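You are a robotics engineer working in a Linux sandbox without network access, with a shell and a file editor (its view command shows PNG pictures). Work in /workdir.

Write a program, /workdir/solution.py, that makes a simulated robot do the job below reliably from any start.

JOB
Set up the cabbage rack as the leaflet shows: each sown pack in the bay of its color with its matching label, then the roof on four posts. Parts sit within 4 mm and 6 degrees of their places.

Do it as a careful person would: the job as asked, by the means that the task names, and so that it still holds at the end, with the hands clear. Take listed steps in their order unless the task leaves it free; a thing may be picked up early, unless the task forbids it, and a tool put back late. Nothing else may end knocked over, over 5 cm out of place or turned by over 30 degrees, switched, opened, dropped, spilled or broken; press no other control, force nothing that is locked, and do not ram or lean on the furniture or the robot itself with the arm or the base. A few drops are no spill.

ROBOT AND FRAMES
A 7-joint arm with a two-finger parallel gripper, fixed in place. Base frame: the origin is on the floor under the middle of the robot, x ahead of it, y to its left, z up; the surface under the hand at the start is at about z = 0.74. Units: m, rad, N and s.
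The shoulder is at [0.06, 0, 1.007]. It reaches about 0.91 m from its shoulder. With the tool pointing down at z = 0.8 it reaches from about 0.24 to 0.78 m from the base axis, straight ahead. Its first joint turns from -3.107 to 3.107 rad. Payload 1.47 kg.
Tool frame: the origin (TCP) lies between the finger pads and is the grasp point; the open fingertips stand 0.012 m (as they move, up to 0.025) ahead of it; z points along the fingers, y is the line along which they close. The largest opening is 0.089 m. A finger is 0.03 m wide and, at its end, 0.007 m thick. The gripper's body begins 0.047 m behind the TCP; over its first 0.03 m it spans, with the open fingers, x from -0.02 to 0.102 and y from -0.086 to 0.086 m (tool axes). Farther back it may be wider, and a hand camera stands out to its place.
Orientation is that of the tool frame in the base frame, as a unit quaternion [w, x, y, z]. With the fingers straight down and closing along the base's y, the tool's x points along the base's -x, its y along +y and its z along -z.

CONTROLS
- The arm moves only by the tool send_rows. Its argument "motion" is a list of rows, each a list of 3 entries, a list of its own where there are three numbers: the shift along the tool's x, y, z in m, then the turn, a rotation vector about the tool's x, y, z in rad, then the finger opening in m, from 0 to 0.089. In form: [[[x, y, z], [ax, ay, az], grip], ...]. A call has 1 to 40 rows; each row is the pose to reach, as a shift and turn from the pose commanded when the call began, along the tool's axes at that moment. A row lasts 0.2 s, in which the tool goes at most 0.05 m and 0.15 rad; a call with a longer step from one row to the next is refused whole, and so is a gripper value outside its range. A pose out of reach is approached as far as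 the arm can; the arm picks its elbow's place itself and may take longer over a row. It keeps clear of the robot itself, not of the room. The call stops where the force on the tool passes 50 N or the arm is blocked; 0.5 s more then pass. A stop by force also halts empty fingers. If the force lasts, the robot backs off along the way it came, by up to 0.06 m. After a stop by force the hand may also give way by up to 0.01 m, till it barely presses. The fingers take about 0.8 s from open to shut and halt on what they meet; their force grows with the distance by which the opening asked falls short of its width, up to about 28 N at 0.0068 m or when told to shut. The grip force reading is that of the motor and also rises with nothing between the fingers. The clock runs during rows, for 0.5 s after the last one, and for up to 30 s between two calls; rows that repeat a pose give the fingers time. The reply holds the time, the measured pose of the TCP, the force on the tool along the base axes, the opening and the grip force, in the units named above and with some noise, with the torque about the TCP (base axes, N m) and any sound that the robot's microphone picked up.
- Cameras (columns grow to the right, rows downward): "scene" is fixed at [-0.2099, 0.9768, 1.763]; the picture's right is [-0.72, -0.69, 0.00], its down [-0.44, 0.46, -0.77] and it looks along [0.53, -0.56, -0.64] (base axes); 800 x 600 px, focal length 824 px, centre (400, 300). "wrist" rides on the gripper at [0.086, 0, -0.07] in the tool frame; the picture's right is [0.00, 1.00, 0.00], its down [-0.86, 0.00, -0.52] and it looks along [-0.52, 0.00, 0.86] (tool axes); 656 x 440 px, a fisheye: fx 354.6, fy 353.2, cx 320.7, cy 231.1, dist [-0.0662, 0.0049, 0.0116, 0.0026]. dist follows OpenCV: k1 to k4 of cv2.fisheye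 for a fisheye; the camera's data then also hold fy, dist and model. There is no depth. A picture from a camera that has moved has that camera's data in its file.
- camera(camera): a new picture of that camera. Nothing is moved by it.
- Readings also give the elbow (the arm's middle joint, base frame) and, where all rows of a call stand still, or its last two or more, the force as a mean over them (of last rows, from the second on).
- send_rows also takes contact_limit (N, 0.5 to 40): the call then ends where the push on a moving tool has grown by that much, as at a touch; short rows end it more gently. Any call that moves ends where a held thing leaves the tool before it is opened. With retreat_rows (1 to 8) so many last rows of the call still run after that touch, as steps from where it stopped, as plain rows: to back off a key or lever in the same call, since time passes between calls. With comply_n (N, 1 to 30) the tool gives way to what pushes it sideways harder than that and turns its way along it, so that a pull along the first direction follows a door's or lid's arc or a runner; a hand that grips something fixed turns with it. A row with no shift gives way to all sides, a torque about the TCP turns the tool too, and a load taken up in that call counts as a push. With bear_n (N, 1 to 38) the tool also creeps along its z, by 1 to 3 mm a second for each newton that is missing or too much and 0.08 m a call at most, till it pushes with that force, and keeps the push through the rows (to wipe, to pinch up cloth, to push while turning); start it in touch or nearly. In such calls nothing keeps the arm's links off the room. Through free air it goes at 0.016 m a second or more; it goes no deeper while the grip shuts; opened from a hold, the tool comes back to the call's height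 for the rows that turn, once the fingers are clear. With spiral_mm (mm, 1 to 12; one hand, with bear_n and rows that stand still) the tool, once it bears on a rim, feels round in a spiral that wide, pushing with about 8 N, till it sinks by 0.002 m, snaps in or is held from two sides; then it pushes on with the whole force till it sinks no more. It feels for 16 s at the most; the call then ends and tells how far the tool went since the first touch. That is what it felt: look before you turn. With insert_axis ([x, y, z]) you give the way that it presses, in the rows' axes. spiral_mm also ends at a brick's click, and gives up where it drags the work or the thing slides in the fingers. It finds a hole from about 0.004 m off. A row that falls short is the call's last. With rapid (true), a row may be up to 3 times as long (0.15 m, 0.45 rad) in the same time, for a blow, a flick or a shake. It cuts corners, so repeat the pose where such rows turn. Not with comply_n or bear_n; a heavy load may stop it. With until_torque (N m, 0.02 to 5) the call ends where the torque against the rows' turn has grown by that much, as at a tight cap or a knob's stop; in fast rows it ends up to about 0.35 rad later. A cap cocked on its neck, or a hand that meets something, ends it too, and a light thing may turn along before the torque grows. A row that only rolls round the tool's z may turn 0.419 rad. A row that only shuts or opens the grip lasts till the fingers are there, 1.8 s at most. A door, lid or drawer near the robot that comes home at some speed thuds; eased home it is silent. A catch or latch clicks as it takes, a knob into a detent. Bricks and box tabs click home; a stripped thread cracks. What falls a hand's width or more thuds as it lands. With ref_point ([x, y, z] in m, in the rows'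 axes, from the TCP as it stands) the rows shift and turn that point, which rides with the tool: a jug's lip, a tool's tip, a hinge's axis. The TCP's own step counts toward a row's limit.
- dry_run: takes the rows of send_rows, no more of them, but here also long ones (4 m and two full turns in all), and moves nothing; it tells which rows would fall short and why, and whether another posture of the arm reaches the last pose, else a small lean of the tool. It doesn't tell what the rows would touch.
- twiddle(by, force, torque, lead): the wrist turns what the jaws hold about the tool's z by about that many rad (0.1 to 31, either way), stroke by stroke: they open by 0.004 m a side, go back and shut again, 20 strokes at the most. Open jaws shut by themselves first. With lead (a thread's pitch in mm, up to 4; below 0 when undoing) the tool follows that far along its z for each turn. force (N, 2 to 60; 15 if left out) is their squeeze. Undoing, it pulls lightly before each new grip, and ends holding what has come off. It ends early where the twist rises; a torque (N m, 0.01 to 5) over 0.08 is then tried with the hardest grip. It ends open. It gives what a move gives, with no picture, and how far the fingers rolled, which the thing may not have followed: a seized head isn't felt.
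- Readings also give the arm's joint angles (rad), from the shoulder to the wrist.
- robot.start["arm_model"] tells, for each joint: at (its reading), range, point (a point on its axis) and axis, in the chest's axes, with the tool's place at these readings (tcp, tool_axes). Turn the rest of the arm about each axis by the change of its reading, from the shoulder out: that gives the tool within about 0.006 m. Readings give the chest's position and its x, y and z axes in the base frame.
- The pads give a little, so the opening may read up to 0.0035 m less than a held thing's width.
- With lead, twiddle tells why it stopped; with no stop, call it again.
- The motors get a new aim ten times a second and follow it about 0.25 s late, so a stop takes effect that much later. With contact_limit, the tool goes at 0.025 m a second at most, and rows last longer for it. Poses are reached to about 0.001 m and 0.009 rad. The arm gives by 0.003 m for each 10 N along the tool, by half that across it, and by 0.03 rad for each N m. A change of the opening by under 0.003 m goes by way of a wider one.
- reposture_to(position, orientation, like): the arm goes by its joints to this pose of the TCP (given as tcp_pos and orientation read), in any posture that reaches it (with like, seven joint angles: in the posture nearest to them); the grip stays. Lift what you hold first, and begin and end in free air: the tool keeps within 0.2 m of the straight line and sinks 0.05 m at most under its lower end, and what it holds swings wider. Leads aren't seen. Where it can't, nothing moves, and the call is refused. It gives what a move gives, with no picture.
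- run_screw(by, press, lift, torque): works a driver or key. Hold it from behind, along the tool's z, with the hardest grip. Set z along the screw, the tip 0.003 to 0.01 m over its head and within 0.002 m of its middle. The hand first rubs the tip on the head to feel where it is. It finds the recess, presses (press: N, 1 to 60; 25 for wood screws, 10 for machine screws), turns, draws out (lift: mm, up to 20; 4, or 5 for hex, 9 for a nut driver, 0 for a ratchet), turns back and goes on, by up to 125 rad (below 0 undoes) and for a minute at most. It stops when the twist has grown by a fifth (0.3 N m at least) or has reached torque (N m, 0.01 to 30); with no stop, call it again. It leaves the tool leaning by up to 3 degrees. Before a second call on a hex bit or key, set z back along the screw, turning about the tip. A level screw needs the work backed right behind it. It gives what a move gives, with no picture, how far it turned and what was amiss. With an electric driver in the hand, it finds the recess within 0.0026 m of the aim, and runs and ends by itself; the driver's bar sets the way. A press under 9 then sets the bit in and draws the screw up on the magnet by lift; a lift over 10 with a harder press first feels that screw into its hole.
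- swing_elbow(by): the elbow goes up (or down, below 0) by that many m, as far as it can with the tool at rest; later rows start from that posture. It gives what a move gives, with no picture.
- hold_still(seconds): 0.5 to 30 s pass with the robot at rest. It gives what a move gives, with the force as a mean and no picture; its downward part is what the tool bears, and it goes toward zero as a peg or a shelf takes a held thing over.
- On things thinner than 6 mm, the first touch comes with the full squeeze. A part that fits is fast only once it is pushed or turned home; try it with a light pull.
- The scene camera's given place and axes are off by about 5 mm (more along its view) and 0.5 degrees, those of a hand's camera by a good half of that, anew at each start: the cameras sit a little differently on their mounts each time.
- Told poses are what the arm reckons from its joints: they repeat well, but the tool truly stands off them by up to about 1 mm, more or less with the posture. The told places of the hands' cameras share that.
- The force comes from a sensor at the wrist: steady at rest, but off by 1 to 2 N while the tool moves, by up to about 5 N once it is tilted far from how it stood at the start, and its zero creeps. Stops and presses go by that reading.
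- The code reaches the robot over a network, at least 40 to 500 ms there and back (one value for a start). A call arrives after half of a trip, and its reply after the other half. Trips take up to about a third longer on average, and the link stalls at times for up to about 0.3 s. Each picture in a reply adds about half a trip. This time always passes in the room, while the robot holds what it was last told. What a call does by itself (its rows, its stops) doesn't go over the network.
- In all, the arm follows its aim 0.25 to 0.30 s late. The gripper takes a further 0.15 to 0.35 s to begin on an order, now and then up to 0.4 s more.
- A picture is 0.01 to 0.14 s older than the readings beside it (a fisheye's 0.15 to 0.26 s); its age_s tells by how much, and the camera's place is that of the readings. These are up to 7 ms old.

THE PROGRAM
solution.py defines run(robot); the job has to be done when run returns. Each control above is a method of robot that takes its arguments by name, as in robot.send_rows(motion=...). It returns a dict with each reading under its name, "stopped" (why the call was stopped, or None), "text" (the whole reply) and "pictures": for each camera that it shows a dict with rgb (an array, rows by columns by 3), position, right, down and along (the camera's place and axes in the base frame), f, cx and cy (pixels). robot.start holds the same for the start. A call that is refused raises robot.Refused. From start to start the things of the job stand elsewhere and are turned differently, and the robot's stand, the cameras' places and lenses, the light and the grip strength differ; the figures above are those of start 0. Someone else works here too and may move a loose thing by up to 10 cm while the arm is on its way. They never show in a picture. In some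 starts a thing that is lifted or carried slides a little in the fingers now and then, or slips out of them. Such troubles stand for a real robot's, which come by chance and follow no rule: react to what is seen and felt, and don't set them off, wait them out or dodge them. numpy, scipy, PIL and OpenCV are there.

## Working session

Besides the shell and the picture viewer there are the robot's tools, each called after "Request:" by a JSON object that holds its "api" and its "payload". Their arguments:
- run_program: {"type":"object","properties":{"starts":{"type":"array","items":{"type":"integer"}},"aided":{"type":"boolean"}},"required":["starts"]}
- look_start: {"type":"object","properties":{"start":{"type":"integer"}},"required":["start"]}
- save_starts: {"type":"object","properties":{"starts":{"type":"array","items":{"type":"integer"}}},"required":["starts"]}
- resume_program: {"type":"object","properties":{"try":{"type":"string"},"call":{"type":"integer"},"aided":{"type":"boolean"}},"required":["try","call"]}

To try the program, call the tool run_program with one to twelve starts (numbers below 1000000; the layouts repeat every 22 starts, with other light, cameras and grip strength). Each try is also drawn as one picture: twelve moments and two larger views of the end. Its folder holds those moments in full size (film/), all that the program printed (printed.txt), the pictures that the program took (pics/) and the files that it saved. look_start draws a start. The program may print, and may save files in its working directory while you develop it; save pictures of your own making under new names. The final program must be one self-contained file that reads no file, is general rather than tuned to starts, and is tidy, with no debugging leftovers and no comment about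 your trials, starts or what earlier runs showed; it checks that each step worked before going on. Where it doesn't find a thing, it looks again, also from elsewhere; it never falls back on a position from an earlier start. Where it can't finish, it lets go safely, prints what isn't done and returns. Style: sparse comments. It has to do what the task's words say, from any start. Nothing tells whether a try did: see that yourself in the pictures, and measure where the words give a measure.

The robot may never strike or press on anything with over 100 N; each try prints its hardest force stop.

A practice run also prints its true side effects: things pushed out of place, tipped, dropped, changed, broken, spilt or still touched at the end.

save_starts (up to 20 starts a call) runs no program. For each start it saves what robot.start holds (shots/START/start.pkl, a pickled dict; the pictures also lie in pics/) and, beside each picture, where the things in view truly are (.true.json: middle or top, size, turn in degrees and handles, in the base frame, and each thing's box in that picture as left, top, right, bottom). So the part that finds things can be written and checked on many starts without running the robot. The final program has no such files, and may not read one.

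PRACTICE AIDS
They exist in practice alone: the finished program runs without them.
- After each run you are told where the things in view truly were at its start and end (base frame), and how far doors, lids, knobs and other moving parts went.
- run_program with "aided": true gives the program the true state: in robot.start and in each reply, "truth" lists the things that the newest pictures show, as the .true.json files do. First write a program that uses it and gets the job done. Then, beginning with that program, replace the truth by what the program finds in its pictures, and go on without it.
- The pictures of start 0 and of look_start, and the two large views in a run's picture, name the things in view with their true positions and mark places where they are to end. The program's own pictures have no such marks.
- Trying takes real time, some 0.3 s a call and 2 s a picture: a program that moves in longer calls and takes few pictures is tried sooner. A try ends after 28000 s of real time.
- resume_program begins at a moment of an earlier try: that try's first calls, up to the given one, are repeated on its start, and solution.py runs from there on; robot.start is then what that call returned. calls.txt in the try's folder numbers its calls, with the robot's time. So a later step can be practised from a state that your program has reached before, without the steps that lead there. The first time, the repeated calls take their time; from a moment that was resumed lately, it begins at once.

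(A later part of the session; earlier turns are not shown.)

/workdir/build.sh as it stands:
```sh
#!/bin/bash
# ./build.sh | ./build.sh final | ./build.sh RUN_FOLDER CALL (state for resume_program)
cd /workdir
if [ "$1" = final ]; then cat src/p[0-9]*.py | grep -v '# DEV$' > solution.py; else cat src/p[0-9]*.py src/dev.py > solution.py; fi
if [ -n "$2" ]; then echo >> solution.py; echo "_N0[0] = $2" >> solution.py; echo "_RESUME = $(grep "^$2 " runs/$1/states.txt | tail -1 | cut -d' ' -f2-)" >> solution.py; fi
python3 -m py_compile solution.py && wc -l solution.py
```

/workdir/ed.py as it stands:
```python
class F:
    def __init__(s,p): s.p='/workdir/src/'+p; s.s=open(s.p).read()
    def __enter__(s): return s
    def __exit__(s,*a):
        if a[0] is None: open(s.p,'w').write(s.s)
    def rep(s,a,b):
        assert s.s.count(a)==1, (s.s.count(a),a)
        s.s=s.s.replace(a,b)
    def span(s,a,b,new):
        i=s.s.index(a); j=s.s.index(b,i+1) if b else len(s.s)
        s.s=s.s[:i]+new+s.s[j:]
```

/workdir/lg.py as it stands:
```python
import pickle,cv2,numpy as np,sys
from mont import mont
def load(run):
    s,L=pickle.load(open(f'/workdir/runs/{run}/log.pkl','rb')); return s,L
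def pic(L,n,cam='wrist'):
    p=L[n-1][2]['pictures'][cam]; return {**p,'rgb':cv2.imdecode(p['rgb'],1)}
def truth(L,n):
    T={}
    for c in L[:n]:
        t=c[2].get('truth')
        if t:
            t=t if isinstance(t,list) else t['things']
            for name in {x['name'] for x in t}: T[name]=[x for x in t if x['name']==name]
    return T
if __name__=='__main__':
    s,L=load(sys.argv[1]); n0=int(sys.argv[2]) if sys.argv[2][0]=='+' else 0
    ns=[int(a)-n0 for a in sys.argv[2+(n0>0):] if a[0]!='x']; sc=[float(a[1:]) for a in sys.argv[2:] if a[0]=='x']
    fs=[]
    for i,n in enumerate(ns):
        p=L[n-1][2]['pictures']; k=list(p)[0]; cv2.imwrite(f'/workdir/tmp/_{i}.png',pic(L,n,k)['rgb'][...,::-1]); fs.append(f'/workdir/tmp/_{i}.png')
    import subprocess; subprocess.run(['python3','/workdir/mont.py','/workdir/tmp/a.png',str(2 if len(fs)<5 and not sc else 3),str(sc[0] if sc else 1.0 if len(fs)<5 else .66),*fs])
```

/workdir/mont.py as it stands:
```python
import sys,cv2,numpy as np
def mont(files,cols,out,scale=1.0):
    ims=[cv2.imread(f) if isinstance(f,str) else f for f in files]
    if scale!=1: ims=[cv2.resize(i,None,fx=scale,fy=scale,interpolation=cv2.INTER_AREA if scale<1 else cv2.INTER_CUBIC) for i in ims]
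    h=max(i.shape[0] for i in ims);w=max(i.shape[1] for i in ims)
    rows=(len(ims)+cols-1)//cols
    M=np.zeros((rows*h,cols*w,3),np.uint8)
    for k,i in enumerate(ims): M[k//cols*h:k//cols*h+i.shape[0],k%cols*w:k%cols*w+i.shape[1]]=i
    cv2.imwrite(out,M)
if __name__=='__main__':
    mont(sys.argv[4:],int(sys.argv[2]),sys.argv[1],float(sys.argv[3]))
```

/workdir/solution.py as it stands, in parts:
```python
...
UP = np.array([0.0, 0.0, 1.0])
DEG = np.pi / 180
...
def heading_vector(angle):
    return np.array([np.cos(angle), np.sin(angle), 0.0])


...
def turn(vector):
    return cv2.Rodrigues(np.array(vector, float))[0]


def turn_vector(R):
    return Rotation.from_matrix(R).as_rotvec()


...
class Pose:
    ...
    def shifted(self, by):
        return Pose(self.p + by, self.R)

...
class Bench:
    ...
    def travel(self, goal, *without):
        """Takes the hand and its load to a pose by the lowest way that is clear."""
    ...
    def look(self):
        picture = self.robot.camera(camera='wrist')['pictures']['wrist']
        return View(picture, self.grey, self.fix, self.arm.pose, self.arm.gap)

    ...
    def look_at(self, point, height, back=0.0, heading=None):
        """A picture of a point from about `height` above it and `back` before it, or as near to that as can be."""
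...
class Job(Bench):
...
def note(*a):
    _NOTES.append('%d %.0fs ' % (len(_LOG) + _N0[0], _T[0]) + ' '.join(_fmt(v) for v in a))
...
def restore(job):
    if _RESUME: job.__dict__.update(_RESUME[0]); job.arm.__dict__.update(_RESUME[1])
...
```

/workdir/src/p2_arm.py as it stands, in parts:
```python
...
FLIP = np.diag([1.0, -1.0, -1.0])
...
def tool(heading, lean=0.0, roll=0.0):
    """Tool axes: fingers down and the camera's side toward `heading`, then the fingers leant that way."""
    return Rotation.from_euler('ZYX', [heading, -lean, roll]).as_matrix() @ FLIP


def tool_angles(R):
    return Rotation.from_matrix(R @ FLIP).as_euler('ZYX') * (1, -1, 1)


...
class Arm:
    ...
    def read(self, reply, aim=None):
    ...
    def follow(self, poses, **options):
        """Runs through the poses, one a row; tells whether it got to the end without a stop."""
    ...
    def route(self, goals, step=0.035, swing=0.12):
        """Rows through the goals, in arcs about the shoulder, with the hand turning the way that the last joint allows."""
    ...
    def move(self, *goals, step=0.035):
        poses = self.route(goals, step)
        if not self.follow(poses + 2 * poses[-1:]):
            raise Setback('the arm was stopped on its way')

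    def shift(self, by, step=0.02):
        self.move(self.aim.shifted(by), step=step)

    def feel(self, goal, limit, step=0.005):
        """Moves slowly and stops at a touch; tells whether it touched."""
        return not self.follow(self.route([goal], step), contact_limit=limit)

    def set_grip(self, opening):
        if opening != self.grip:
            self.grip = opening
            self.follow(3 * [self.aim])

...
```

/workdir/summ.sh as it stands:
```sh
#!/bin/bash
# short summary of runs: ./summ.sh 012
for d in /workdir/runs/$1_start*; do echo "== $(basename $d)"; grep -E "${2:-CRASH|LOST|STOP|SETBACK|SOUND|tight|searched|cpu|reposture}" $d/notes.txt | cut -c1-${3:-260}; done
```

Request:
{"api": "run_program", "payload": {"starts": [1,4,5,6,7,8,9,17], "aided": true}}

```text
start 1: the program ran to its end; ended at 406 s after 261 calls; force stops 0; side effects: cr label early is still touched; picture: runs/013_start1/film.png
truly, at the start (base frame, m): rack base middle [0.615, 0.179, 0.76], turned -85.0 degrees; green cell pack middle [0.636, 0.527, 0.769], turned 107.0 degrees; green stake label middle [0.45, -0.135, 0.796], turned -57.0 degrees; red cell pack middle [0.493, 0.448, 0.769], turned -134.0 degrees; red stake label middle [0.397, -0.055, 0.796], turned -57.0 degrees; yellow cell pack middle [0.67, 0.635, 0.769], turned -91.0 degrees; yellow stake label middle [0.467, -0.162, 0.796], turned -57.0 degrees; blue cell pack middle [0.632, 0.442, 0.769], turned -89.0 degrees; blue stake label middle [0.412, -0.083, 0.796], turned -57.0 degrees; purple cell pack middle [0.425, 0.623, 0.769], turned 22.0 degrees; purple stake label middle [0.43, -0.11, 0.796], turned -57.0 degrees; roof post middle [0.624, -0.078, 0.849], turned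 -73.0 degrees; roof post middle [0.638, -0.124, 0.849], turned -73.0 degrees; roof post middle [0.652, -0.17, 0.849], turned -73.0 degrees; roof post middle [0.666, -0.216, 0.849], turned -73.0 degrees; rack roof middle [0.407, 0.18, 0.757], turned -94.0 degrees
truly, at the end (base frame, m): rack base middle [0.615, 0.179, 0.76], turned -85.0 degrees; green cell pack middle [0.606, 0.296, 0.779], turned -84.0 degrees; green stake label middle [0.65, 0.302, 0.837], turned -85.0 degrees; red cell pack middle [0.611, 0.235, 0.779], turned -85.0 degrees; red stake label middle [0.397, -0.055, 0.796], turned -57.0 degrees; yellow cell pack middle [0.617, 0.178, 0.779], turned -85.0 degrees; yellow stake label middle [0.465, -0.163, 0.796], turned -57.0 degrees; blue cell pack middle [0.62, 0.12, 0.779], turned -85.0 degrees; blue stake label middle [0.412, -0.084, 0.796], turned -57.0 degrees; purple cell pack middle [0.626, 0.062, 0.779], turned -85.0 degrees; purple stake label middle [0.43, -0.11, 0.796], turned -57.0 degrees; roof post middle [0.624, -0.078, 0.849], turned -73.0 degrees; roof post middle [0.638, -0.124, 0.849], turned -73.0 degrees; roof post middle [0.652, -0.17, 0.849], turned -73.0 degrees; roof post middle [0.666, -0.216, 0.849], turned -73.0 degrees; rack roof middle [0.407, 0.18, 0.757], turned -94.0 degrees
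CRASH Setback('the green label does not go into its slot')

start 4: the program ran to its end; ended at 615 s after 281 calls; force stops 0; side effects: none; picture: runs/013_start4/film.png
truly, at the start (base frame, m): rack base middle [0.598, 0.079, 0.76], turned -98.0 degrees; green cell pack middle [0.624, 0.445, 0.769], turned -84.0 degrees; green stake label middle [0.388, -0.211, 0.796], turned -87.0 degrees; red cell pack middle [0.38, 0.362, 0.769], turned -117.0 degrees; red stake label middle [0.383, -0.115, 0.796], turned -87.0 degrees; yellow cell pack middle [0.677, 0.532, 0.769], turned -95.0 degrees; yellow stake label middle [0.389, -0.243, 0.796], turned -87.0 degrees; blue cell pack middle [0.667, 0.338, 0.769], turned -54.0 degrees; blue stake label middle [0.382, -0.148, 0.796], turned -87.0 degrees; purple cell pack middle [0.439, 0.567, 0.769], turned 100.0 degrees; purple stake label middle [0.383, -0.179, 0.796], turned -87.0 degrees; roof post middle [0.597, -0.199, 0.849], turned -82.0 degrees; roof post middle [0.603, -0.247, 0.849], turned -82.0 degrees; roof post middle [0.609, -0.294, 0.849], turned -82.0 degrees; roof post middle [0.615, -0.342, 0.849], turned -82.0 degrees; rack roof middle [0.406, 0.11, 0.757], turned -90.0 degrees
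truly, at the end (base frame, m): rack base middle [0.598, 0.079, 0.76], turned -98.0 degrees; green cell pack middle [0.614, 0.195, 0.779], turned -98.0 degrees; green stake label middle [0.656, 0.19, 0.822], turned -99.0 degrees; red cell pack middle [0.606, 0.134, 0.779], turned -98.0 degrees; yellow cell pack middle [0.598, 0.079, 0.779], turned -98.0 degrees; blue cell pack middle [0.589, 0.022, 0.779], turned -99.0 degrees; purple cell pack middle [0.582, -0.036, 0.779], turned -98.0 degrees; roof post middle [0.672, 0.226, 0.853], turned -22.0 degrees; roof post middle [0.627, -0.083, 0.853], turned -46.0 degrees; roof post middle [0.569, 0.241, 0.853], turned -19.0 degrees; roof post middle [0.524, -0.068, 0.853], turned -60.0 degrees; rack roof middle [0.599, 0.079, 0.952], turned -98.0 degrees; leaflet middle [0.85, 0.224, 0.873], turned -92.0 degrees; label block middle [0.385, -0.179, 0.758], turned -87.0 degrees; post block middle [0.606, -0.27, 0.76], turned -82.0 degrees

start 5: the program ran to its end; ended at 591 s after 280 calls; force stops 0; side effects: none; picture: runs/013_start5/film.png
truly, at the start (base frame, m): rack base middle [0.559, 0.045, 0.76], turned -94.0 degrees; green cell pack middle [0.66, 0.446, 0.769], turned 123.0 degrees; green stake label middle [0.468, -0.314, 0.796], turned -98.0 degrees; red cell pack middle [0.409, 0.274, 0.769], turned -87.0 degrees; red stake label middle [0.482, -0.219, 0.796], turned -98.0 degrees; yellow cell pack middle [0.46, 0.549, 0.769], turned -103.0 degrees; yellow stake label middle [0.463, -0.346, 0.796], turned -98.0 degrees; blue cell pack middle [0.581, 0.312, 0.769], turned -78.0 degrees; blue stake label middle [0.474, -0.251, 0.796], turned -98.0 degrees; purple cell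 pack middle [0.42, 0.422, 0.769], turned -126.0 degrees; purple stake label middle [0.47, -0.282, 0.796], turned -98.0 degrees; roof post middle [0.665, -0.214, 0.849], turned -95.0 degrees; roof post middle [0.66, -0.262, 0.849], turned -95.0 degrees; roof post middle [0.656, -0.309, 0.849], turned -95.0 degrees; roof post middle [0.652, -0.357, 0.849], turned -95.0 degrees; rack roof middle [0.337, 0.013, 0.757], turned -95.0 degrees
truly, at the end (base frame, m): rack base middle [0.559, 0.045, 0.76], turned -94.0 degrees; green cell pack middle [0.567, 0.161, 0.779], turned -94.0 degrees; green stake label middle [0.611, 0.159, 0.822], turned -94.0 degrees; red cell pack middle [0.562, 0.102, 0.779], turned -94.0 degrees; red stake label middle [0.605, 0.098, 0.822], turned -94.0 degrees; yellow cell pack middle [0.56, 0.044, 0.779], turned -95.0 degrees; yellow stake label middle [0.604, 0.039, 0.822], turned -94.0 degrees; blue cell pack middle [0.555, -0.015, 0.779], turned -94.0 degrees; blue stake label middle [0.598, -0.018, 0.822], turned -94.0 degrees; purple cell pack middle [0.55, -0.07, 0.779], turned -94.0 degrees; purple stake label middle [0.594, -0.072, 0.822], turned -94.0 degrees; roof post middle [0.622, 0.197, 0.853], turned -26.0 degrees; roof post middle [0.599, -0.114, 0.853], turned -67.0 degrees; roof post middle [0.518, 0.204, 0.853], turned -14.0 degrees; roof post middle [0.495, -0.107, 0.853], turned -78.0 degrees; rack roof middle [0.559, 0.046, 0.952], turned -94.0 degrees

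start 6: the program ran to its end; ended at 529 s after 279 calls; force stops 0; side effects: none; picture: runs/013_start6/film.png
truly, at the start (base frame, m): rack base middle [0.605, 0.059, 0.76], turned -93.0 degrees; green cell pack middle [0.711, 0.494, 0.769], turned 74.0 degrees; green stake label middle [0.463, -0.278, 0.796], turned -100.0 degrees; red cell pack middle [0.42, 0.333, 0.769], turned -103.0 degrees; red stake label middle [0.479, -0.184, 0.796], turned -100.0 degrees; yellow cell pack middle [0.546, 0.44, 0.769], turned 7.0 degrees; yellow stake label middle [0.457, -0.31, 0.796], turned -100.0 degrees; blue cell pack middle [0.679, 0.36, 0.769], turned 0.0 degrees; blue stake label middle [0.471, -0.215, 0.796], turned -100.0 degrees; purple cell pack middle [0.438, 0.475, 0.769], turned -164.0 degrees; purple stake label middle [0.466, -0.246, 0.796], turned -100.0 degrees; roof post middle [0.594, -0.197, 0.849], turned -99.0 degrees; roof post middle [0.587, -0.244, 0.849], turned -99.0 degrees; roof post middle [0.58, -0.292, 0.849], turned -99.0 degrees; roof post middle [0.573, -0.339, 0.849], turned -99.0 degrees; rack roof middle [0.413, 0.098, 0.757], turned -90.0 degrees
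truly, at the end (base frame, m): rack base middle [0.605, 0.059, 0.76], turned -93.0 degrees; green cell pack middle [0.612, 0.176, 0.779], turned -92.0 degrees; green stake label middle [0.655, 0.175, 0.822], turned -93.0 degrees; red cell pack middle [0.608, 0.116, 0.779], turned -93.0 degrees; yellow cell pack middle [0.605, 0.06, 0.779], turned -94.0 degrees; blue cell pack middle [0.602, 0.001, 0.779], turned -94.0 degrees; purple cell pack middle [0.598, -0.058, 0.779], turned -93.0 degrees; roof post middle [0.666, 0.212, 0.853], turned -19.0 degrees; roof post middle [0.648, -0.1, 0.853], turned -53.0 degrees; roof post middle [0.562, 0.218, 0.853], turned -16.0 degrees; roof post middle [0.544, -0.094, 0.853], turned -76.0 degrees; rack roof middle [0.606, 0.059, 0.952], turned -93.0 degrees; leaflet middle [0.869, 0.066, 0.873], turned -94.0 degrees; post block middle [0.583, -0.268, 0.76], turned -99.0 degrees; label block middle [0.466, -0.246, 0.758], turned -100.0 degrees

start 7: the program ran to its end; ended at 601 s after 283 calls; force stops 0; side effects: none; picture: runs/013_start7/film.png
truly, at the start (base frame, m): rack base middle [0.564, 0.216, 0.76], turned -87.0 degrees; green cell pack middle [0.591, 0.523, 0.769], turned -98.0 degrees; green stake label middle [0.346, -0.117, 0.796], turned -113.0 degrees; red cell pack middle [0.381, 0.446, 0.769], turned 77.0 degrees; red stake label middle [0.382, -0.029, 0.796], turned -113.0 degrees; yellow cell pack middle [0.687, 0.615, 0.769], turned 116.0 degrees; yellow stake label middle [0.333, -0.147, 0.796], turned -113.0 degrees; blue cell pack middle [0.557, 0.438, 0.769], turned -88.0 degrees; blue stake label middle [0.368, -0.057, 0.796], turned -113.0 degrees; purple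 cell pack middle [0.365, 0.586, 0.769], turned 33.0 degrees; purple stake label middle [0.355, -0.087, 0.796], turned -113.0 degrees; roof post middle [0.599, -0.087, 0.849], turned -64.0 degrees; roof post middle [0.62, -0.13, 0.849], turned -64.0 degrees; roof post middle [0.641, -0.173, 0.849], turned -64.0 degrees; roof post middle [0.662, -0.216, 0.849], turned -64.0 degrees; rack roof middle [0.384, 0.209, 0.757], turned -92.0 degrees
truly, at the end (base frame, m): rack base middle [0.564, 0.216, 0.76], turned -87.0 degrees; green cell pack middle [0.558, 0.333, 0.779], turned -86.0 degrees; green stake label middle [0.602, 0.336, 0.822], turned -88.0 degrees; red cell pack middle [0.562, 0.275, 0.779], turned -87.0 degrees; red stake label middle [0.605, 0.278, 0.822], turned -87.0 degrees; yellow cell pack middle [0.564, 0.217, 0.779], turned -86.0 degrees; yellow stake label middle [0.605, 0.221, 0.822], turned -87.0 degrees; blue cell pack middle [0.567, 0.157, 0.779], turned -87.0 degrees; blue stake label middle [0.611, 0.159, 0.822], turned -87.0 degrees; purple cell pack middle [0.571, 0.101, 0.779], turned -87.0 degrees; purple stake label middle [0.613, 0.104, 0.822], turned -87.0 degrees; roof post middle [0.607, 0.375, 0.853], turned -10.0 degrees; roof post middle [0.624, 0.064, 0.853], turned -44.0 degrees; roof post middle [0.504, 0.369, 0.853], turned 3.0 degrees; roof post middle [0.52, 0.058, 0.853], turned -37.0 degrees; rack roof middle [0.565, 0.217, 0.952], turned -87.0 degrees

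start 8: the program ran to its end; ended at 615 s after 262 calls; force stops 0; side effects: none; picture: runs/013_start8/film.png
truly, at the start (base frame, m): rack base middle [0.566, 0.021, 0.76], turned -92.0 degrees; green cell pack middle [0.654, 0.354, 0.769], turned 95.0 degrees; green stake label middle [0.362, -0.271, 0.796], turned -117.0 degrees; red cell pack middle [0.364, 0.305, 0.769], turned -86.0 degrees; red stake label middle [0.405, -0.185, 0.796], turned -117.0 degrees; yellow cell pack middle [0.51, 0.552, 0.769], turned 109.0 degrees; yellow stake label middle [0.348, -0.3, 0.796], turned -117.0 degrees; blue cell pack middle [0.511, 0.287, 0.769], turned -97.0 degrees; blue stake label middle [0.388, -0.213, 0.796], turned -117.0 degrees; purple cell pack middle [0.385, 0.429, 0.769], turned 102.0 degrees; purple stake label middle [0.374, -0.241, 0.796], turned -117.0 degrees; roof post middle [0.647, -0.232, 0.849], turned -111.0 degrees; roof post middle [0.63, -0.277, 0.849], turned -111.0 degrees; roof post middle [0.613, -0.322, 0.849], turned -111.0 degrees; roof post middle [0.595, -0.367, 0.849], turned -111.0 degrees; rack roof middle [0.39, 0.052, 0.757], turned -93.0 degrees
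truly, at the end (base frame, m): rack base middle [0.566, 0.021, 0.76], turned -92.0 degrees; green cell pack middle [0.571, 0.136, 0.779], turned -93.0 degrees; red cell pack middle [0.567, 0.08, 0.779], turned -92.0 degrees; yellow cell pack middle [0.567, 0.021, 0.779], turned -92.0 degrees; blue cell pack middle [0.564, -0.037, 0.779], turned -92.0 degrees; purple cell pack middle [0.564, -0.096, 0.779], turned -92.0 degrees; purple stake label middle [0.607, -0.096, 0.822], turned -92.0 degrees; roof post middle [0.624, 0.175, 0.853], turned -22.0 degrees; roof post middle [0.613, -0.136, 0.853], turned -59.0 degrees; roof post middle [0.519, 0.178, 0.853], turned -30.0 degrees; roof post middle [0.51, -0.134, 0.853], turned -93.0 degrees; rack roof middle [0.567, 0.021, 0.952], turned -92.0 degrees; leaflet middle [0.787, 0.071, 0.873], turned -85.0 degrees; post block middle [0.621, -0.3, 0.76], turned -111.0 degrees; label block middle [0.376, -0.242, 0.758], turned -116.0 degrees

start 9: the program ran to its end; ended at 295 s after 140 calls; force stops 0; side effects: none; picture: runs/013_start9/film.png
truly, at the start (base frame, m): rack base middle [0.545, 0.163, 0.76], turned -93.0 degrees; green cell pack middle [0.476, 0.465, 0.769], turned -87.0 degrees; green stake label middle [0.324, -0.164, 0.796], turned -87.0 degrees; red cell pack middle [0.396, 0.398, 0.769], turned -87.0 degrees; red stake label middle [0.319, -0.068, 0.796], turned -87.0 degrees; yellow cell pack middle [0.57, 0.582, 0.769], turned 110.0 degrees; yellow stake label middle [0.325, -0.196, 0.796], turned -87.0 degrees; blue cell pack middle [0.603, 0.401, 0.769], turned -88.0 degrees; blue stake label middle [0.318, -0.1, 0.796], turned -87.0 degrees; purple cell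 pack middle [0.383, 0.61, 0.769], turned -13.0 degrees; purple stake label middle [0.319, -0.132, 0.796], turned -87.0 degrees; roof post middle [0.649, -0.116, 0.849], turned -118.0 degrees; roof post middle [0.627, -0.159, 0.849], turned -118.0 degrees; roof post middle [0.604, -0.201, 0.849], turned -118.0 degrees; roof post middle [0.582, -0.244, 0.849], turned -118.0 degrees; rack roof middle [0.362, 0.168, 0.757], turned -86.0 degrees
truly, at the end (base frame, m): rack base middle [0.545, 0.163, 0.76], turned -93.0 degrees; green cell pack middle [0.553, 0.28, 0.779], turned -94.0 degrees; green stake label middle [0.573, -0.027, 0.741], turned -86.0 degrees; red cell pack middle [0.549, 0.222, 0.779], turned -93.0 degrees; red stake label middle [0.319, -0.068, 0.796], turned -87.0 degrees; yellow cell pack middle [0.545, 0.162, 0.779], turned -93.0 degrees; yellow stake label middle [0.325, -0.196, 0.796], turned -87.0 degrees; blue cell pack middle [0.543, 0.105, 0.779], turned -93.0 degrees; blue stake label middle [0.318, -0.1, 0.796], turned -87.0 degrees; purple cell pack middle [0.537, 0.046, 0.779], turned -93.0 degrees; purple stake label middle [0.319, -0.132, 0.796], turned -87.0 degrees; roof post middle [0.649, -0.116, 0.849], turned -118.0 degrees; roof post middle [0.627, -0.159, 0.849], turned -118.0 degrees; roof post middle [0.604, -0.201, 0.849], turned -118.0 degrees; roof post middle [0.582, -0.244, 0.849], turned -118.0 degrees; rack roof middle [0.362, 0.168, 0.757], turned -86.0 degrees
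CRASH RuntimeError('lost')

start 17: the program ran to its end; ended at 531 s after 288 calls; force stops 0; side effects: cr label late is still touched; picture: runs/013_start17/film.png
truly, at the start (base frame, m): rack base middle [0.662, 0.159, 0.76], turned -92.0 degrees; green cell pack middle [0.694, 0.498, 0.769], turned -88.0 degrees; green stake label middle [0.579, -0.163, 0.796], turned -90.0 degrees; red cell pack middle [0.433, 0.384, 0.769], turned -87.0 degrees; red stake label middle [0.58, -0.067, 0.796], turned -90.0 degrees; yellow cell pack middle [0.596, 0.609, 0.769], turned -109.0 degrees; yellow stake label middle [0.579, -0.195, 0.796], turned -90.0 degrees; blue cell pack middle [0.722, 0.417, 0.769], turned -110.0 degrees; blue stake label middle [0.577, -0.099, 0.796], turned -90.0 degrees; purple cell pack middle [0.457, 0.503, 0.769], turned -137.0 degrees; purple stake label middle [0.577, -0.131, 0.796], turned -90.0 degrees; roof post middle [0.671, -0.107, 0.849], turned -74.0 degrees; roof post middle [0.684, -0.153, 0.849], turned -74.0 degrees; roof post middle [0.698, -0.199, 0.849], turned -74.0 degrees; roof post middle [0.711, -0.245, 0.849], turned -74.0 degrees; rack roof middle [0.461, 0.165, 0.757], turned -92.0 degrees
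truly, at the end (base frame, m): rack base middle [0.662, 0.159, 0.76], turned -92.0 degrees; green cell pack middle [0.665, 0.275, 0.779], turned -92.0 degrees; green stake label middle [0.708, 0.274, 0.822], turned -92.0 degrees; red cell pack middle [0.665, 0.216, 0.779], turned -91.0 degrees; red stake label middle [0.707, 0.216, 0.822], turned -92.0 degrees; yellow cell pack middle [0.662, 0.16, 0.779], turned -91.0 degrees; yellow stake label middle [0.705, 0.16, 0.822], turned -92.0 degrees; blue cell pack middle [0.659, 0.103, 0.779], turned -92.0 degrees; blue stake label middle [0.699, 0.08, 0.865], turned -92.0 degrees; purple cell pack middle [0.66, 0.041, 0.779], turned -92.0 degrees; purple stake label middle [0.576, -0.13, 0.796], turned -90.0 degrees; roof post middle [0.671, -0.107, 0.849], turned -74.0 degrees; roof post middle [0.684, -0.153, 0.849], turned -74.0 degrees; roof post middle [0.698, -0.199, 0.849], turned -74.0 degrees; roof post middle [0.711, -0.245, 0.849], turned -74.0 degrees; rack roof middle [0.461, 0.165, 0.757], turned -92.0 degrees
CRASH Setback('the blue label does not go into its slot')
```

```bash
cd /workdir; ./summ.sh 013 'CRASH|LOST|STOP|SETBACK|SOUND|tight|searched|cpu' 220
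```

```text
== 013_start1
191 326s SETBACK the green label does not go into its slot
208 346s SETBACK the green label does not go into its slot
225 366s SETBACK the green label does not go into its slot
242 385s SETBACK the green label does not go into its slot
259 405s SETBACK the green label does not go into its slot
259 405s CRASH Setback('the green label does not go into its slot') [('do_label', 1192), ('place_label', 1187)]
261 405s cpu 17.8
== 013_start17
22 62s    searched red 1.73 [73 -6.85 -0.0001]
218 443s SETBACK the blue label does not go into its slot
235 465s SETBACK the blue label does not go into its slot
252 487s SETBACK the blue label does not go into its slot
269 508s SETBACK the blue label does not go into its slot
286 530s SETBACK the blue label does not go into its slot
286 530s CRASH Setback('the blue label does not go into its slot') [('do_label', 1192), ('place_label', 1187)]
288 530s cpu 19.9
== 013_start4
281 615s cpu 16.2
== 013_start5
190 398s    searched post block 0.677 [-0.214 0.169 0.0001]
192 400s    searched post block 0.708 [-0.18 3.16 0]
280 591s cpu 16.4
== 013_start6
18 39s    searched red 1.68 [97.5 -14.3 0.0001]
279 529s cpu 14.3
== 013_start7
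283 601s cpu 20
== 013_start8
9 28s    searched rack 1.75 [-0.595 -2.7 0.0004]
125 292s    searched rack 0.498 [0.29 -0.346 0.0007]
262 615s cpu 16.2
== 013_start9
19 62s    searched rack 1.75 [-0.2 -0.918 -0.0002]
134 290s    STOP stopped in row 17: the held thing left the tool; the commanded pose is now the measured one [0.567 0.0856 0.911] [0.596 0.275 0.912] [-1 3.1 -0.7] 0 [-0.178 0.213 0.363 1.96 -0.079 0.984 1.82]
134 290s SETBACK the arm was stopped on its way
135 291s LOST green label [0.567 0.0826 0.823]
138 293s LOST at [([0.573, -0.027, 0.741], -86.0, 90)]
138 293s CRASH RuntimeError('lost') [('recover', 1315)]
140 293s cpu 22.6
```

```bash
cd /workdir; sed -n '/STEP do_label green/,+12p' runs/013_start1/notes.txt | head -14 | cut -c1-170; sed -n '/STEP do_label blue/,+10p' runs/013_start17/notes.txt | head -11 | cut -c1-170; python3 - <<'E'
from lg import *
for r,nm,a,b in (('013_start1','green stake label',165,182),('013_start17','blue stake label',195,210)):
    s,L=load(r)
    for n in range(a,b):
        if L[n-1][0]=='camera':
            print(r,n,[(t['centre'],t['yaw'],t['tilt']) for t in truth(L,n).get(nm,[])], L[n-2][2]['tcp_pos'],L[n-2][2]['finger_gap'])
import glob
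for f in sorted(glob.glob('runs/01[0-3]_start*/notes.txt')):
    for l in open(f):
        w=l.split()
        if 'held' in w[2:3]:
            import re
            v=[np.array(x.split(),float) for x in re.findall(r'(?<!T)\[([^\]]*)\]',l)]
            if np.abs(v[0]).max()>3 or (len(v)>1 and np.abs(v[1]).max()>2): print(f[5:-10],l.strip()[:150])
E
```

```text
169 291s STEP do_label green
172 297s    measure label block 0 0.828 0.946 [-0.358 0.252 0] 0.359 
175 302s    gripped green label 0.0021 [0.3 -0.3 0.2]
178 309s    measure rack 0 0.699 0.81 [-0.719 0.246 -0.0005] 0.101 T[0.7 -1.2 0.0 y0.6 t0]
178 309s    in bay green 0.978 [-0.32 0.609 -0.186] [-0.281 0.347 0.0948] T[0.1 -0.5 -0.2 y0.7 t0]
180 313s    lowered [0.223 -0.0401 18.5] [0.4 -0.2 0.8] 0.0021
183 315s    measure rack 0 0.642 0.811 [0.194 0.498 -0.0002] 0.0188 T[0.9 -0.7 0.0 y0.6 t0]
183 315s    in bay green 0.978 [-1.2 0.778 -0.0895] [-0.107 0.602 0.439] T[1.3 -0.2 -0.1 y0.0 t0]
185 319s    lowered [0.54 -0.677 18.4] [0.4 -0.6 0.9] 0.0021
188 321s    measure rack 0 0.564 0.82 [-0.391 -0.196 -0.0002] -0.606 T[0.5 -0.9 0.0 y-0.0 t0]
188 321s    in bay green 0.978 [-2.55 0.78 -0.0518] [-0.154 0.708 0.427] T[1.0 -0.0 -0.1 y0.4 t0]
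190 324s    lowered [0.899 -1.01 23.1] [0.4 -1.5 0.4] 0.0021
191 326s SETBACK the green label does not go into its slot
193 328s STEP do_label green
196 405s STEP do_label blue
199 414s    measure label block 0 0.931 0.945 [-0.187 -0.0386 0] 0.0568 
202 420s    gripped blue label 0.002 [0.3 0.4 0.1]
205 426s    measure rack 0 0.613 0.909 [-0.488 0.829 -0] 0.348 T[-1.7 0.2 -0.0 y0.6 t0]
205 426s    in bay blue 0.957 [-0.488 -0.887 0.71] [0.2 -0.736 -0.426] T[-1.1 -0.9 0.7 y0.2 t0]
207 429s    lowered [0.564 0.845 45.5] [-0.1 0.6 0.2] 0.002
210 432s    measure rack 0 0.778 0.915 [-0.0637 -0.0244 -0.0001] 0.143 T[-1.8 0.2 -0.0 y0.7 t0]
210 432s    in bay blue 0.978 [-0.121 -1.29 0.261] [0.0139 -0.931 -0.386] T[-1.4 -1.2 0.3 y0.3 t0]
212 435s    lowered [0.612 0.0683 43.9] [0.2 0.4 0] 0.002
215 438s    measure rack 0 0.756 0.915 [0.117 -0.127 -0.0001] -0.0375 T[-1.7 0.0 -0.0 y0.7 t0]
215 438s    in bay blue 0.977 [-0.251 -1.47 0.126] [-0.0644 -0.769 -0.568] T[-1.4 -1.3 0.1 y0.1 t0]
013_start1 167 [([0.45, -0.135, 0.796], -57.0, 2)] [0.6176, 0.1784, 0.8664] 0.0504
013_start1 169 [([0.45, -0.135, 0.796], -57.0, 2)] [0.438, -0.1105, 0.9294] 0.0504
013_start1 172 [([0.45, -0.135, 0.796], -57.0, 2)] [0.4513, -0.1394, 0.9089] 0.0217
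013_start1 178 [([0.647, 0.3, 0.855], -84.0, 0)] [0.6475, 0.2976, 0.9106] 0.0021
013_start17 199 [([0.576, -0.098, 0.796], -90.0, 2)] [0.5755, -0.0999, 0.9098] 0.0218
013_start17 205 [([0.699, 0.082, 0.857], -92.0, 30)] [0.6995, 0.0998, 0.9117] 0.002
010_start0 86 200s    held yellow 0.973 0.895 [3.15 0.183 -0.272] [0.0573 -3.35 2.93] T[0.2 0.9 0.4 y0.0 t3]
012_start3 104 221s    held yellow 0.96 0.898 [6.46 -1.67 0.84] [-0.134 -0.142 8.13] T[-0.4 -0.0 1.1 y0.5 t0]
013_start1 144 250s    held yellow 0.961 0.926 [-2.76 0.68 0.71] [0.113 0.171 5.7] T[2.3 -0.7 0.7 y-0.1 t0]
013_start1 161 276s    held yellow 0.797 0.877 [4.25 -1.69 -2.45] [-0.899 -2.69 0.157] T[-0.2 -1.0 -0.6 y0.8 t2]
013_start17 129 261s    held yellow 0.959 0.893 [-4.16 2.71 -19.8] [0.158 0.749 6.81] T[0.1 0.7 -0.0 y0.3 t0]
013_start6 43 80s    held purple 0.984 0.946 [5 0.0571 0.984] [0.221 -3.83 -0.104] T[0.0 -1.7 0.3 y-0.4 t5]
013_start9 53 131s    held purple 0.833 0.948 [5.6 2.09 0.152] [0.8 -3.78 -0.0158] T[1.3 -1.1 0.8 y-0.5 t4]
```

```bash
cd /workdir
mkdir -p old && cp -r src old/src_013
python3 - <<'E'
from ed import F
with F('p2_arm.py') as f:
    f.rep("    return Rotation.from_euler('ZYX', [heading, -lean, roll]).as_matrix() @ FLIP\n","    return turn(heading * UP) @ turn([roll, -lean, 0]) @ FLIP\n")
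    f.rep("    return Rotation.from_matrix(R @ FLIP).as_euler('ZYX') * (1, -1, 1)\n",
'''    heading = np.arctan2(R[1, 0] + R[0, 1], R[0, 0] - R[1, 1])
    roll, lean, _ = turn_vector(turn(-heading * UP) @ R @ FLIP)
    return np.array([heading, -lean, roll])
''')
E
cat > exp1.py <<'E'

def _run(robot):
    job = Job(robot); restore(job); arm = job.arm; arm.read(robot.start); job.held = None
    def T(name='green stake label'):
        job.look(); t = [t for t in _TRUTH if t['name'] == name][0]; note('truth', t['centre'], t['yaw'], t['tilt'], arm.pose.p, arm.gap, arm.force, arm.joints); return t
    c = np.array([.573, -.027, .741])
    for back, side in ((0, 0), (.07, 0), (-.07, 0)):
        job.look_at(c, .22, back)
    robot.camera(camera='scene')
    arm.set_grip(0.0)
    job.travel(Pose(c + (0, -.003, .08), tool(4 * DEG)))
    arm.feel(Pose(c + (0, -.003, .022), arm.aim.R), 3); T()
    poses = arm.route([arm.aim.shifted(np.array([0, -.04, 0]))], .006)
    note('drag', arm.follow(poses, bear_n=4), arm.pose.p, arm.force)
    arm.shift(.04 * UP); t = T()
    c = np.array(t['centre']); h = t['yaw'] * DEG + np.pi / 2
    arm.set_grip(0.032)
    for lean, grip in ((0, .019), (-10, .019), (0, 0.0), (40, .019)):
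        R = tool(h, lean * DEG)
        low = Pose(np.zeros(3), R)([np.sign(-lean) * .015, 0, .025])
        g = Pose(np.array([*c[:2], .74]) + .03 * heading_vector(h) * (1 if lean <= 0 else -1) - low, R)
        arm.move(g.shifted(.02 * UP)); job.look()
        note('touch', arm.feel(g.shifted(-.004 * UP), 3, .002), (arm.pose.p - g.p) * 1000, arm.force)
        arm.set_grip(grip); note('grip', lean, grip, arm.gap, arm.force)
        note('lift', arm.follow(arm.route([arm.aim.shifted(.04 * UP)], .008))); t = T()
        if t['centre'][2] > .76:
            base = arm.aim
            note('turn', arm.follow(arm.route([Pose(base.p + .08 * UP, base.R), Pose(base.p + .08 * UP, tool(h, (lean + 90 if lean <= 0 else lean - 80) * DEG))]))); T()
            robot.camera(camera='scene')
            arm.follow(arm.route([Pose(base.p + .08 * UP, base.R), base.shifted(-.036 * UP)]))
        arm.set_grip(0.032); arm.shift(.03 * UP); t = T()
        c = np.array(t['centre']); h = t['yaw'] * DEG + np.pi / 2
E
grep -n "STEP" runs/013_start9/notes.txt | tail -2; ./build.sh 013_start9 134 && cat exp1.py >> solution.py && tail -3 runs/013_start9/calls.txt; python3 - <<'E'
from off import *
for a in [(1,.3,.2),(-2.5,1.57,0),(3,-.8,-.4)]: print(tool_angles(tool(*a)))
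E
```

```text
65:126 271s STEP do_label green
70:134 290s STEP recover
1403 solution.py
138 293.8 s camera
139 294.2 s camera
140 294.6 s camera
[1.  0.3 0.2]
[-2.50000000e+00  1.57000000e+00  1.54091374e-17]
[ 3.  -0.8 -0.4]
```

Request:
{"api": "resume_program", "payload": {"try": "runs/013_start9", "call": 136, "aided": true}}

```text
start 9: the program ran to its end; ended at 389 s after 58 calls; force stops 0; side effects: none; picture: runs/014_start9/film.png
truly, at the start (base frame, m): rack base middle [0.545, 0.163, 0.76], turned -93.0 degrees; green cell pack middle [0.476, 0.465, 0.769], turned -87.0 degrees; green stake label middle [0.324, -0.164, 0.796], turned -87.0 degrees; red cell pack middle [0.396, 0.398, 0.769], turned -87.0 degrees; red stake label middle [0.319, -0.068, 0.796], turned -87.0 degrees; yellow cell pack middle [0.57, 0.582, 0.769], turned 110.0 degrees; yellow stake label middle [0.325, -0.196, 0.796], turned -87.0 degrees; blue cell pack middle [0.603, 0.401, 0.769], turned -88.0 degrees; blue stake label middle [0.318, -0.1, 0.796], turned -87.0 degrees; purple cell pack middle [0.383, 0.61, 0.769], turned -13.0 degrees; purple stake label middle [0.319, -0.132, 0.796], turned -87.0 degrees; roof post middle [0.649, -0.116, 0.849], turned -118.0 degrees; roof post middle [0.627, -0.159, 0.849], turned -118.0 degrees; roof post middle [0.604, -0.201, 0.849], turned -118.0 degrees; roof post middle [0.582, -0.244, 0.849], turned -118.0 degrees; rack roof middle [0.362, 0.168, 0.757], turned -86.0 degrees
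truly, at the end (base frame, m): rack base middle [0.545, 0.163, 0.76], turned -93.0 degrees; green cell pack middle [0.553, 0.28, 0.779], turned -94.0 degrees; green stake label middle [0.574, -0.059, 0.741], turned -88.0 degrees; red cell pack middle [0.549, 0.222, 0.779], turned -93.0 degrees; red stake label middle [0.313, -0.077, 0.796], turned -86.0 degrees; yellow cell pack middle [0.545, 0.162, 0.779], turned -93.0 degrees; blue cell pack middle [0.543, 0.105, 0.779], turned -93.0 degrees; blue stake label middle [0.316, -0.105, 0.796], turned -86.0 degrees; purple cell pack middle [0.537, 0.046, 0.779], turned -93.0 degrees; purple stake label middle [0.319, -0.137, 0.796], turned -86.0 degrees; roof post middle [0.649, -0.116, 0.849], turned -118.0 degrees; roof post middle [0.627, -0.159, 0.849], turned -118.0 degrees; roof post middle [0.604, -0.201, 0.849], turned -118.0 degrees; roof post middle [0.582, -0.244, 0.849], turned -118.0 degrees; rack roof middle [0.362, 0.168, 0.757], turned -86.0 degrees; post block middle [0.615, -0.18, 0.76], turned -118.0 degrees
```

```bash
cd /workdir; ls runs | tail -2; cat runs/014*/notes.txt | cut -c1-220
```

```text
013_start9
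014_start9
144 309s truth [0.573 -0.027 0.741] -86 90 [0.573 -0.0301 0.766] 0 [-0.1 0.2 0.7] [-0.061 0.456 0.003 2.07 -0.012 0.616 -0.113]
145 311s drag True [0.574 -0.0698 0.766] [-0.7 1.8 5]
147 313s truth [0.574 -0.062 0.741] -88 90 [0.573 -0.0699 0.804] 0 [-0.2 0.2 0.1] [-0.126 0.384 -0.009 2.04 -0.003 0.712 -0.197]
151 320s touch True [0.218 -0.447 -0.2] [-0.2 0.4 0.7]
152 322s grip 0 0.019 0.0192 [-0.3 0.8 3.2]
153 324s lift True
154 324s truth [0.575 -0.063 0.741] -88 90 [0.604 -0.0606 0.805] 0.0189 [-0.2 0.3 0] [-0.105 0.464 -0.007 1.91 0.005 0.766 -0.15]
157 328s truth [0.575 -0.063 0.741] -88 90 [0.603 -0.0606 0.835] 0.0321 [-0.3 0.4 0.1] [-0.105 0.41 -0.007 1.9 0.005 0.834 -0.15]
160 334s touch True [0.343 0.317 -0.325] [-0.3 0.5 0.6]
161 336s grip -10 0.019 0.0219 [0 0.6 0.2]
162 338s lift True
163 338s truth [0.574 -0.062 0.781] -88 90 [0.595 -0.0618 0.807] 0.0219 [-0.1 0.5 0.1] [-0.093 0.543 -0.016 1.75 -0.017 1.02 -0.133]
164 343s    STOP stopped in row 17: the arm was blocked (forearm on something outside); the commanded pose is now the measured one [0.596 -0.0562 0.898] [0.595 -0.062 0.887] [-0.1 -4.6 1.4] 0.0219 [-1.2 1.06 1.04 2.58 -0
164 343s turn False
165 343s truth [0.622 -0.053 0.877] -87 1 [0.596 -0.0562 0.898] 0.0219 [-0.1 -4.6 1.4] [-1.2 1.06 1.04 2.58 -0.208 -1.2 -0.892]
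170 352s truth [0.574 -0.06 0.741] -88 90 [0.595 -0.0592 0.801] 0.0321 [-0.2 0.7 0.1] [-0.323 0.567 0.257 1.75 -0.178 1.02 -0.026]
173 358s touch True [0.318 -0.947 -0.3] [-0.1 0.5 0.2]
174 360s grip 0 0 0 [0 0.5 3.1]
175 361s    STOP stopped in row 3: the held thing left the tool; the commanded pose is now the measured one [0.604 -0.0588 0.773] [0.604 -0.0597 0.805] [0.1 0.7 0.8] 0 [-0.335 0.541 0.244 1.92 -0.197 0.705 -0.009]
175 361s lift False
176 361s truth [0.574 -0.06 0.741] -88 90 [0.604 -0.0588 0.773] 0 [0.1 0.7 0.8] [-0.335 0.541 0.244 1.92 -0.197 0.705 -0.009]
179 365s truth [0.574 -0.06 0.741] -88 90 [0.604 -0.0583 0.802] 0.0321 [-0.1 0.6 0.2] [-0.342 0.485 0.257 1.91 -0.173 0.77 -0.024]
182 371s touch True [-0.042 0.0068 -0.0929] [-0.6 -1.2 1.2]
183 374s grip 40 0.019 0.0219 [-0.2 -1.2 0.8]
184 376s lift True
185 376s truth [0.574 -0.06 0.779] -88 93 [0.539 -0.0614 0.808] 0.0219 [-0.1 -1.3 0.4] [-0.599 0.311 0.363 2.68 -0.206 -0.504 -0.108]
186 380s turn True
187 380s truth [0.516 -0.062 0.85] -88 173 [0.539 -0.0609 0.889] 0.0219 [1.1 -0.2 0.3] [-0.625 0.958 0.949 1.2 -0.592 2.01 0.246]
192 389s truth [0.574 -0.059 0.741] -88 90 [0.539 -0.0608 0.802] 0.0324 [-0.1 -1.4 0.2] [-0.752 0.361 0.562 2.68 -0.031 -0.518 -0.29]
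192 389s cpu 1.62
```

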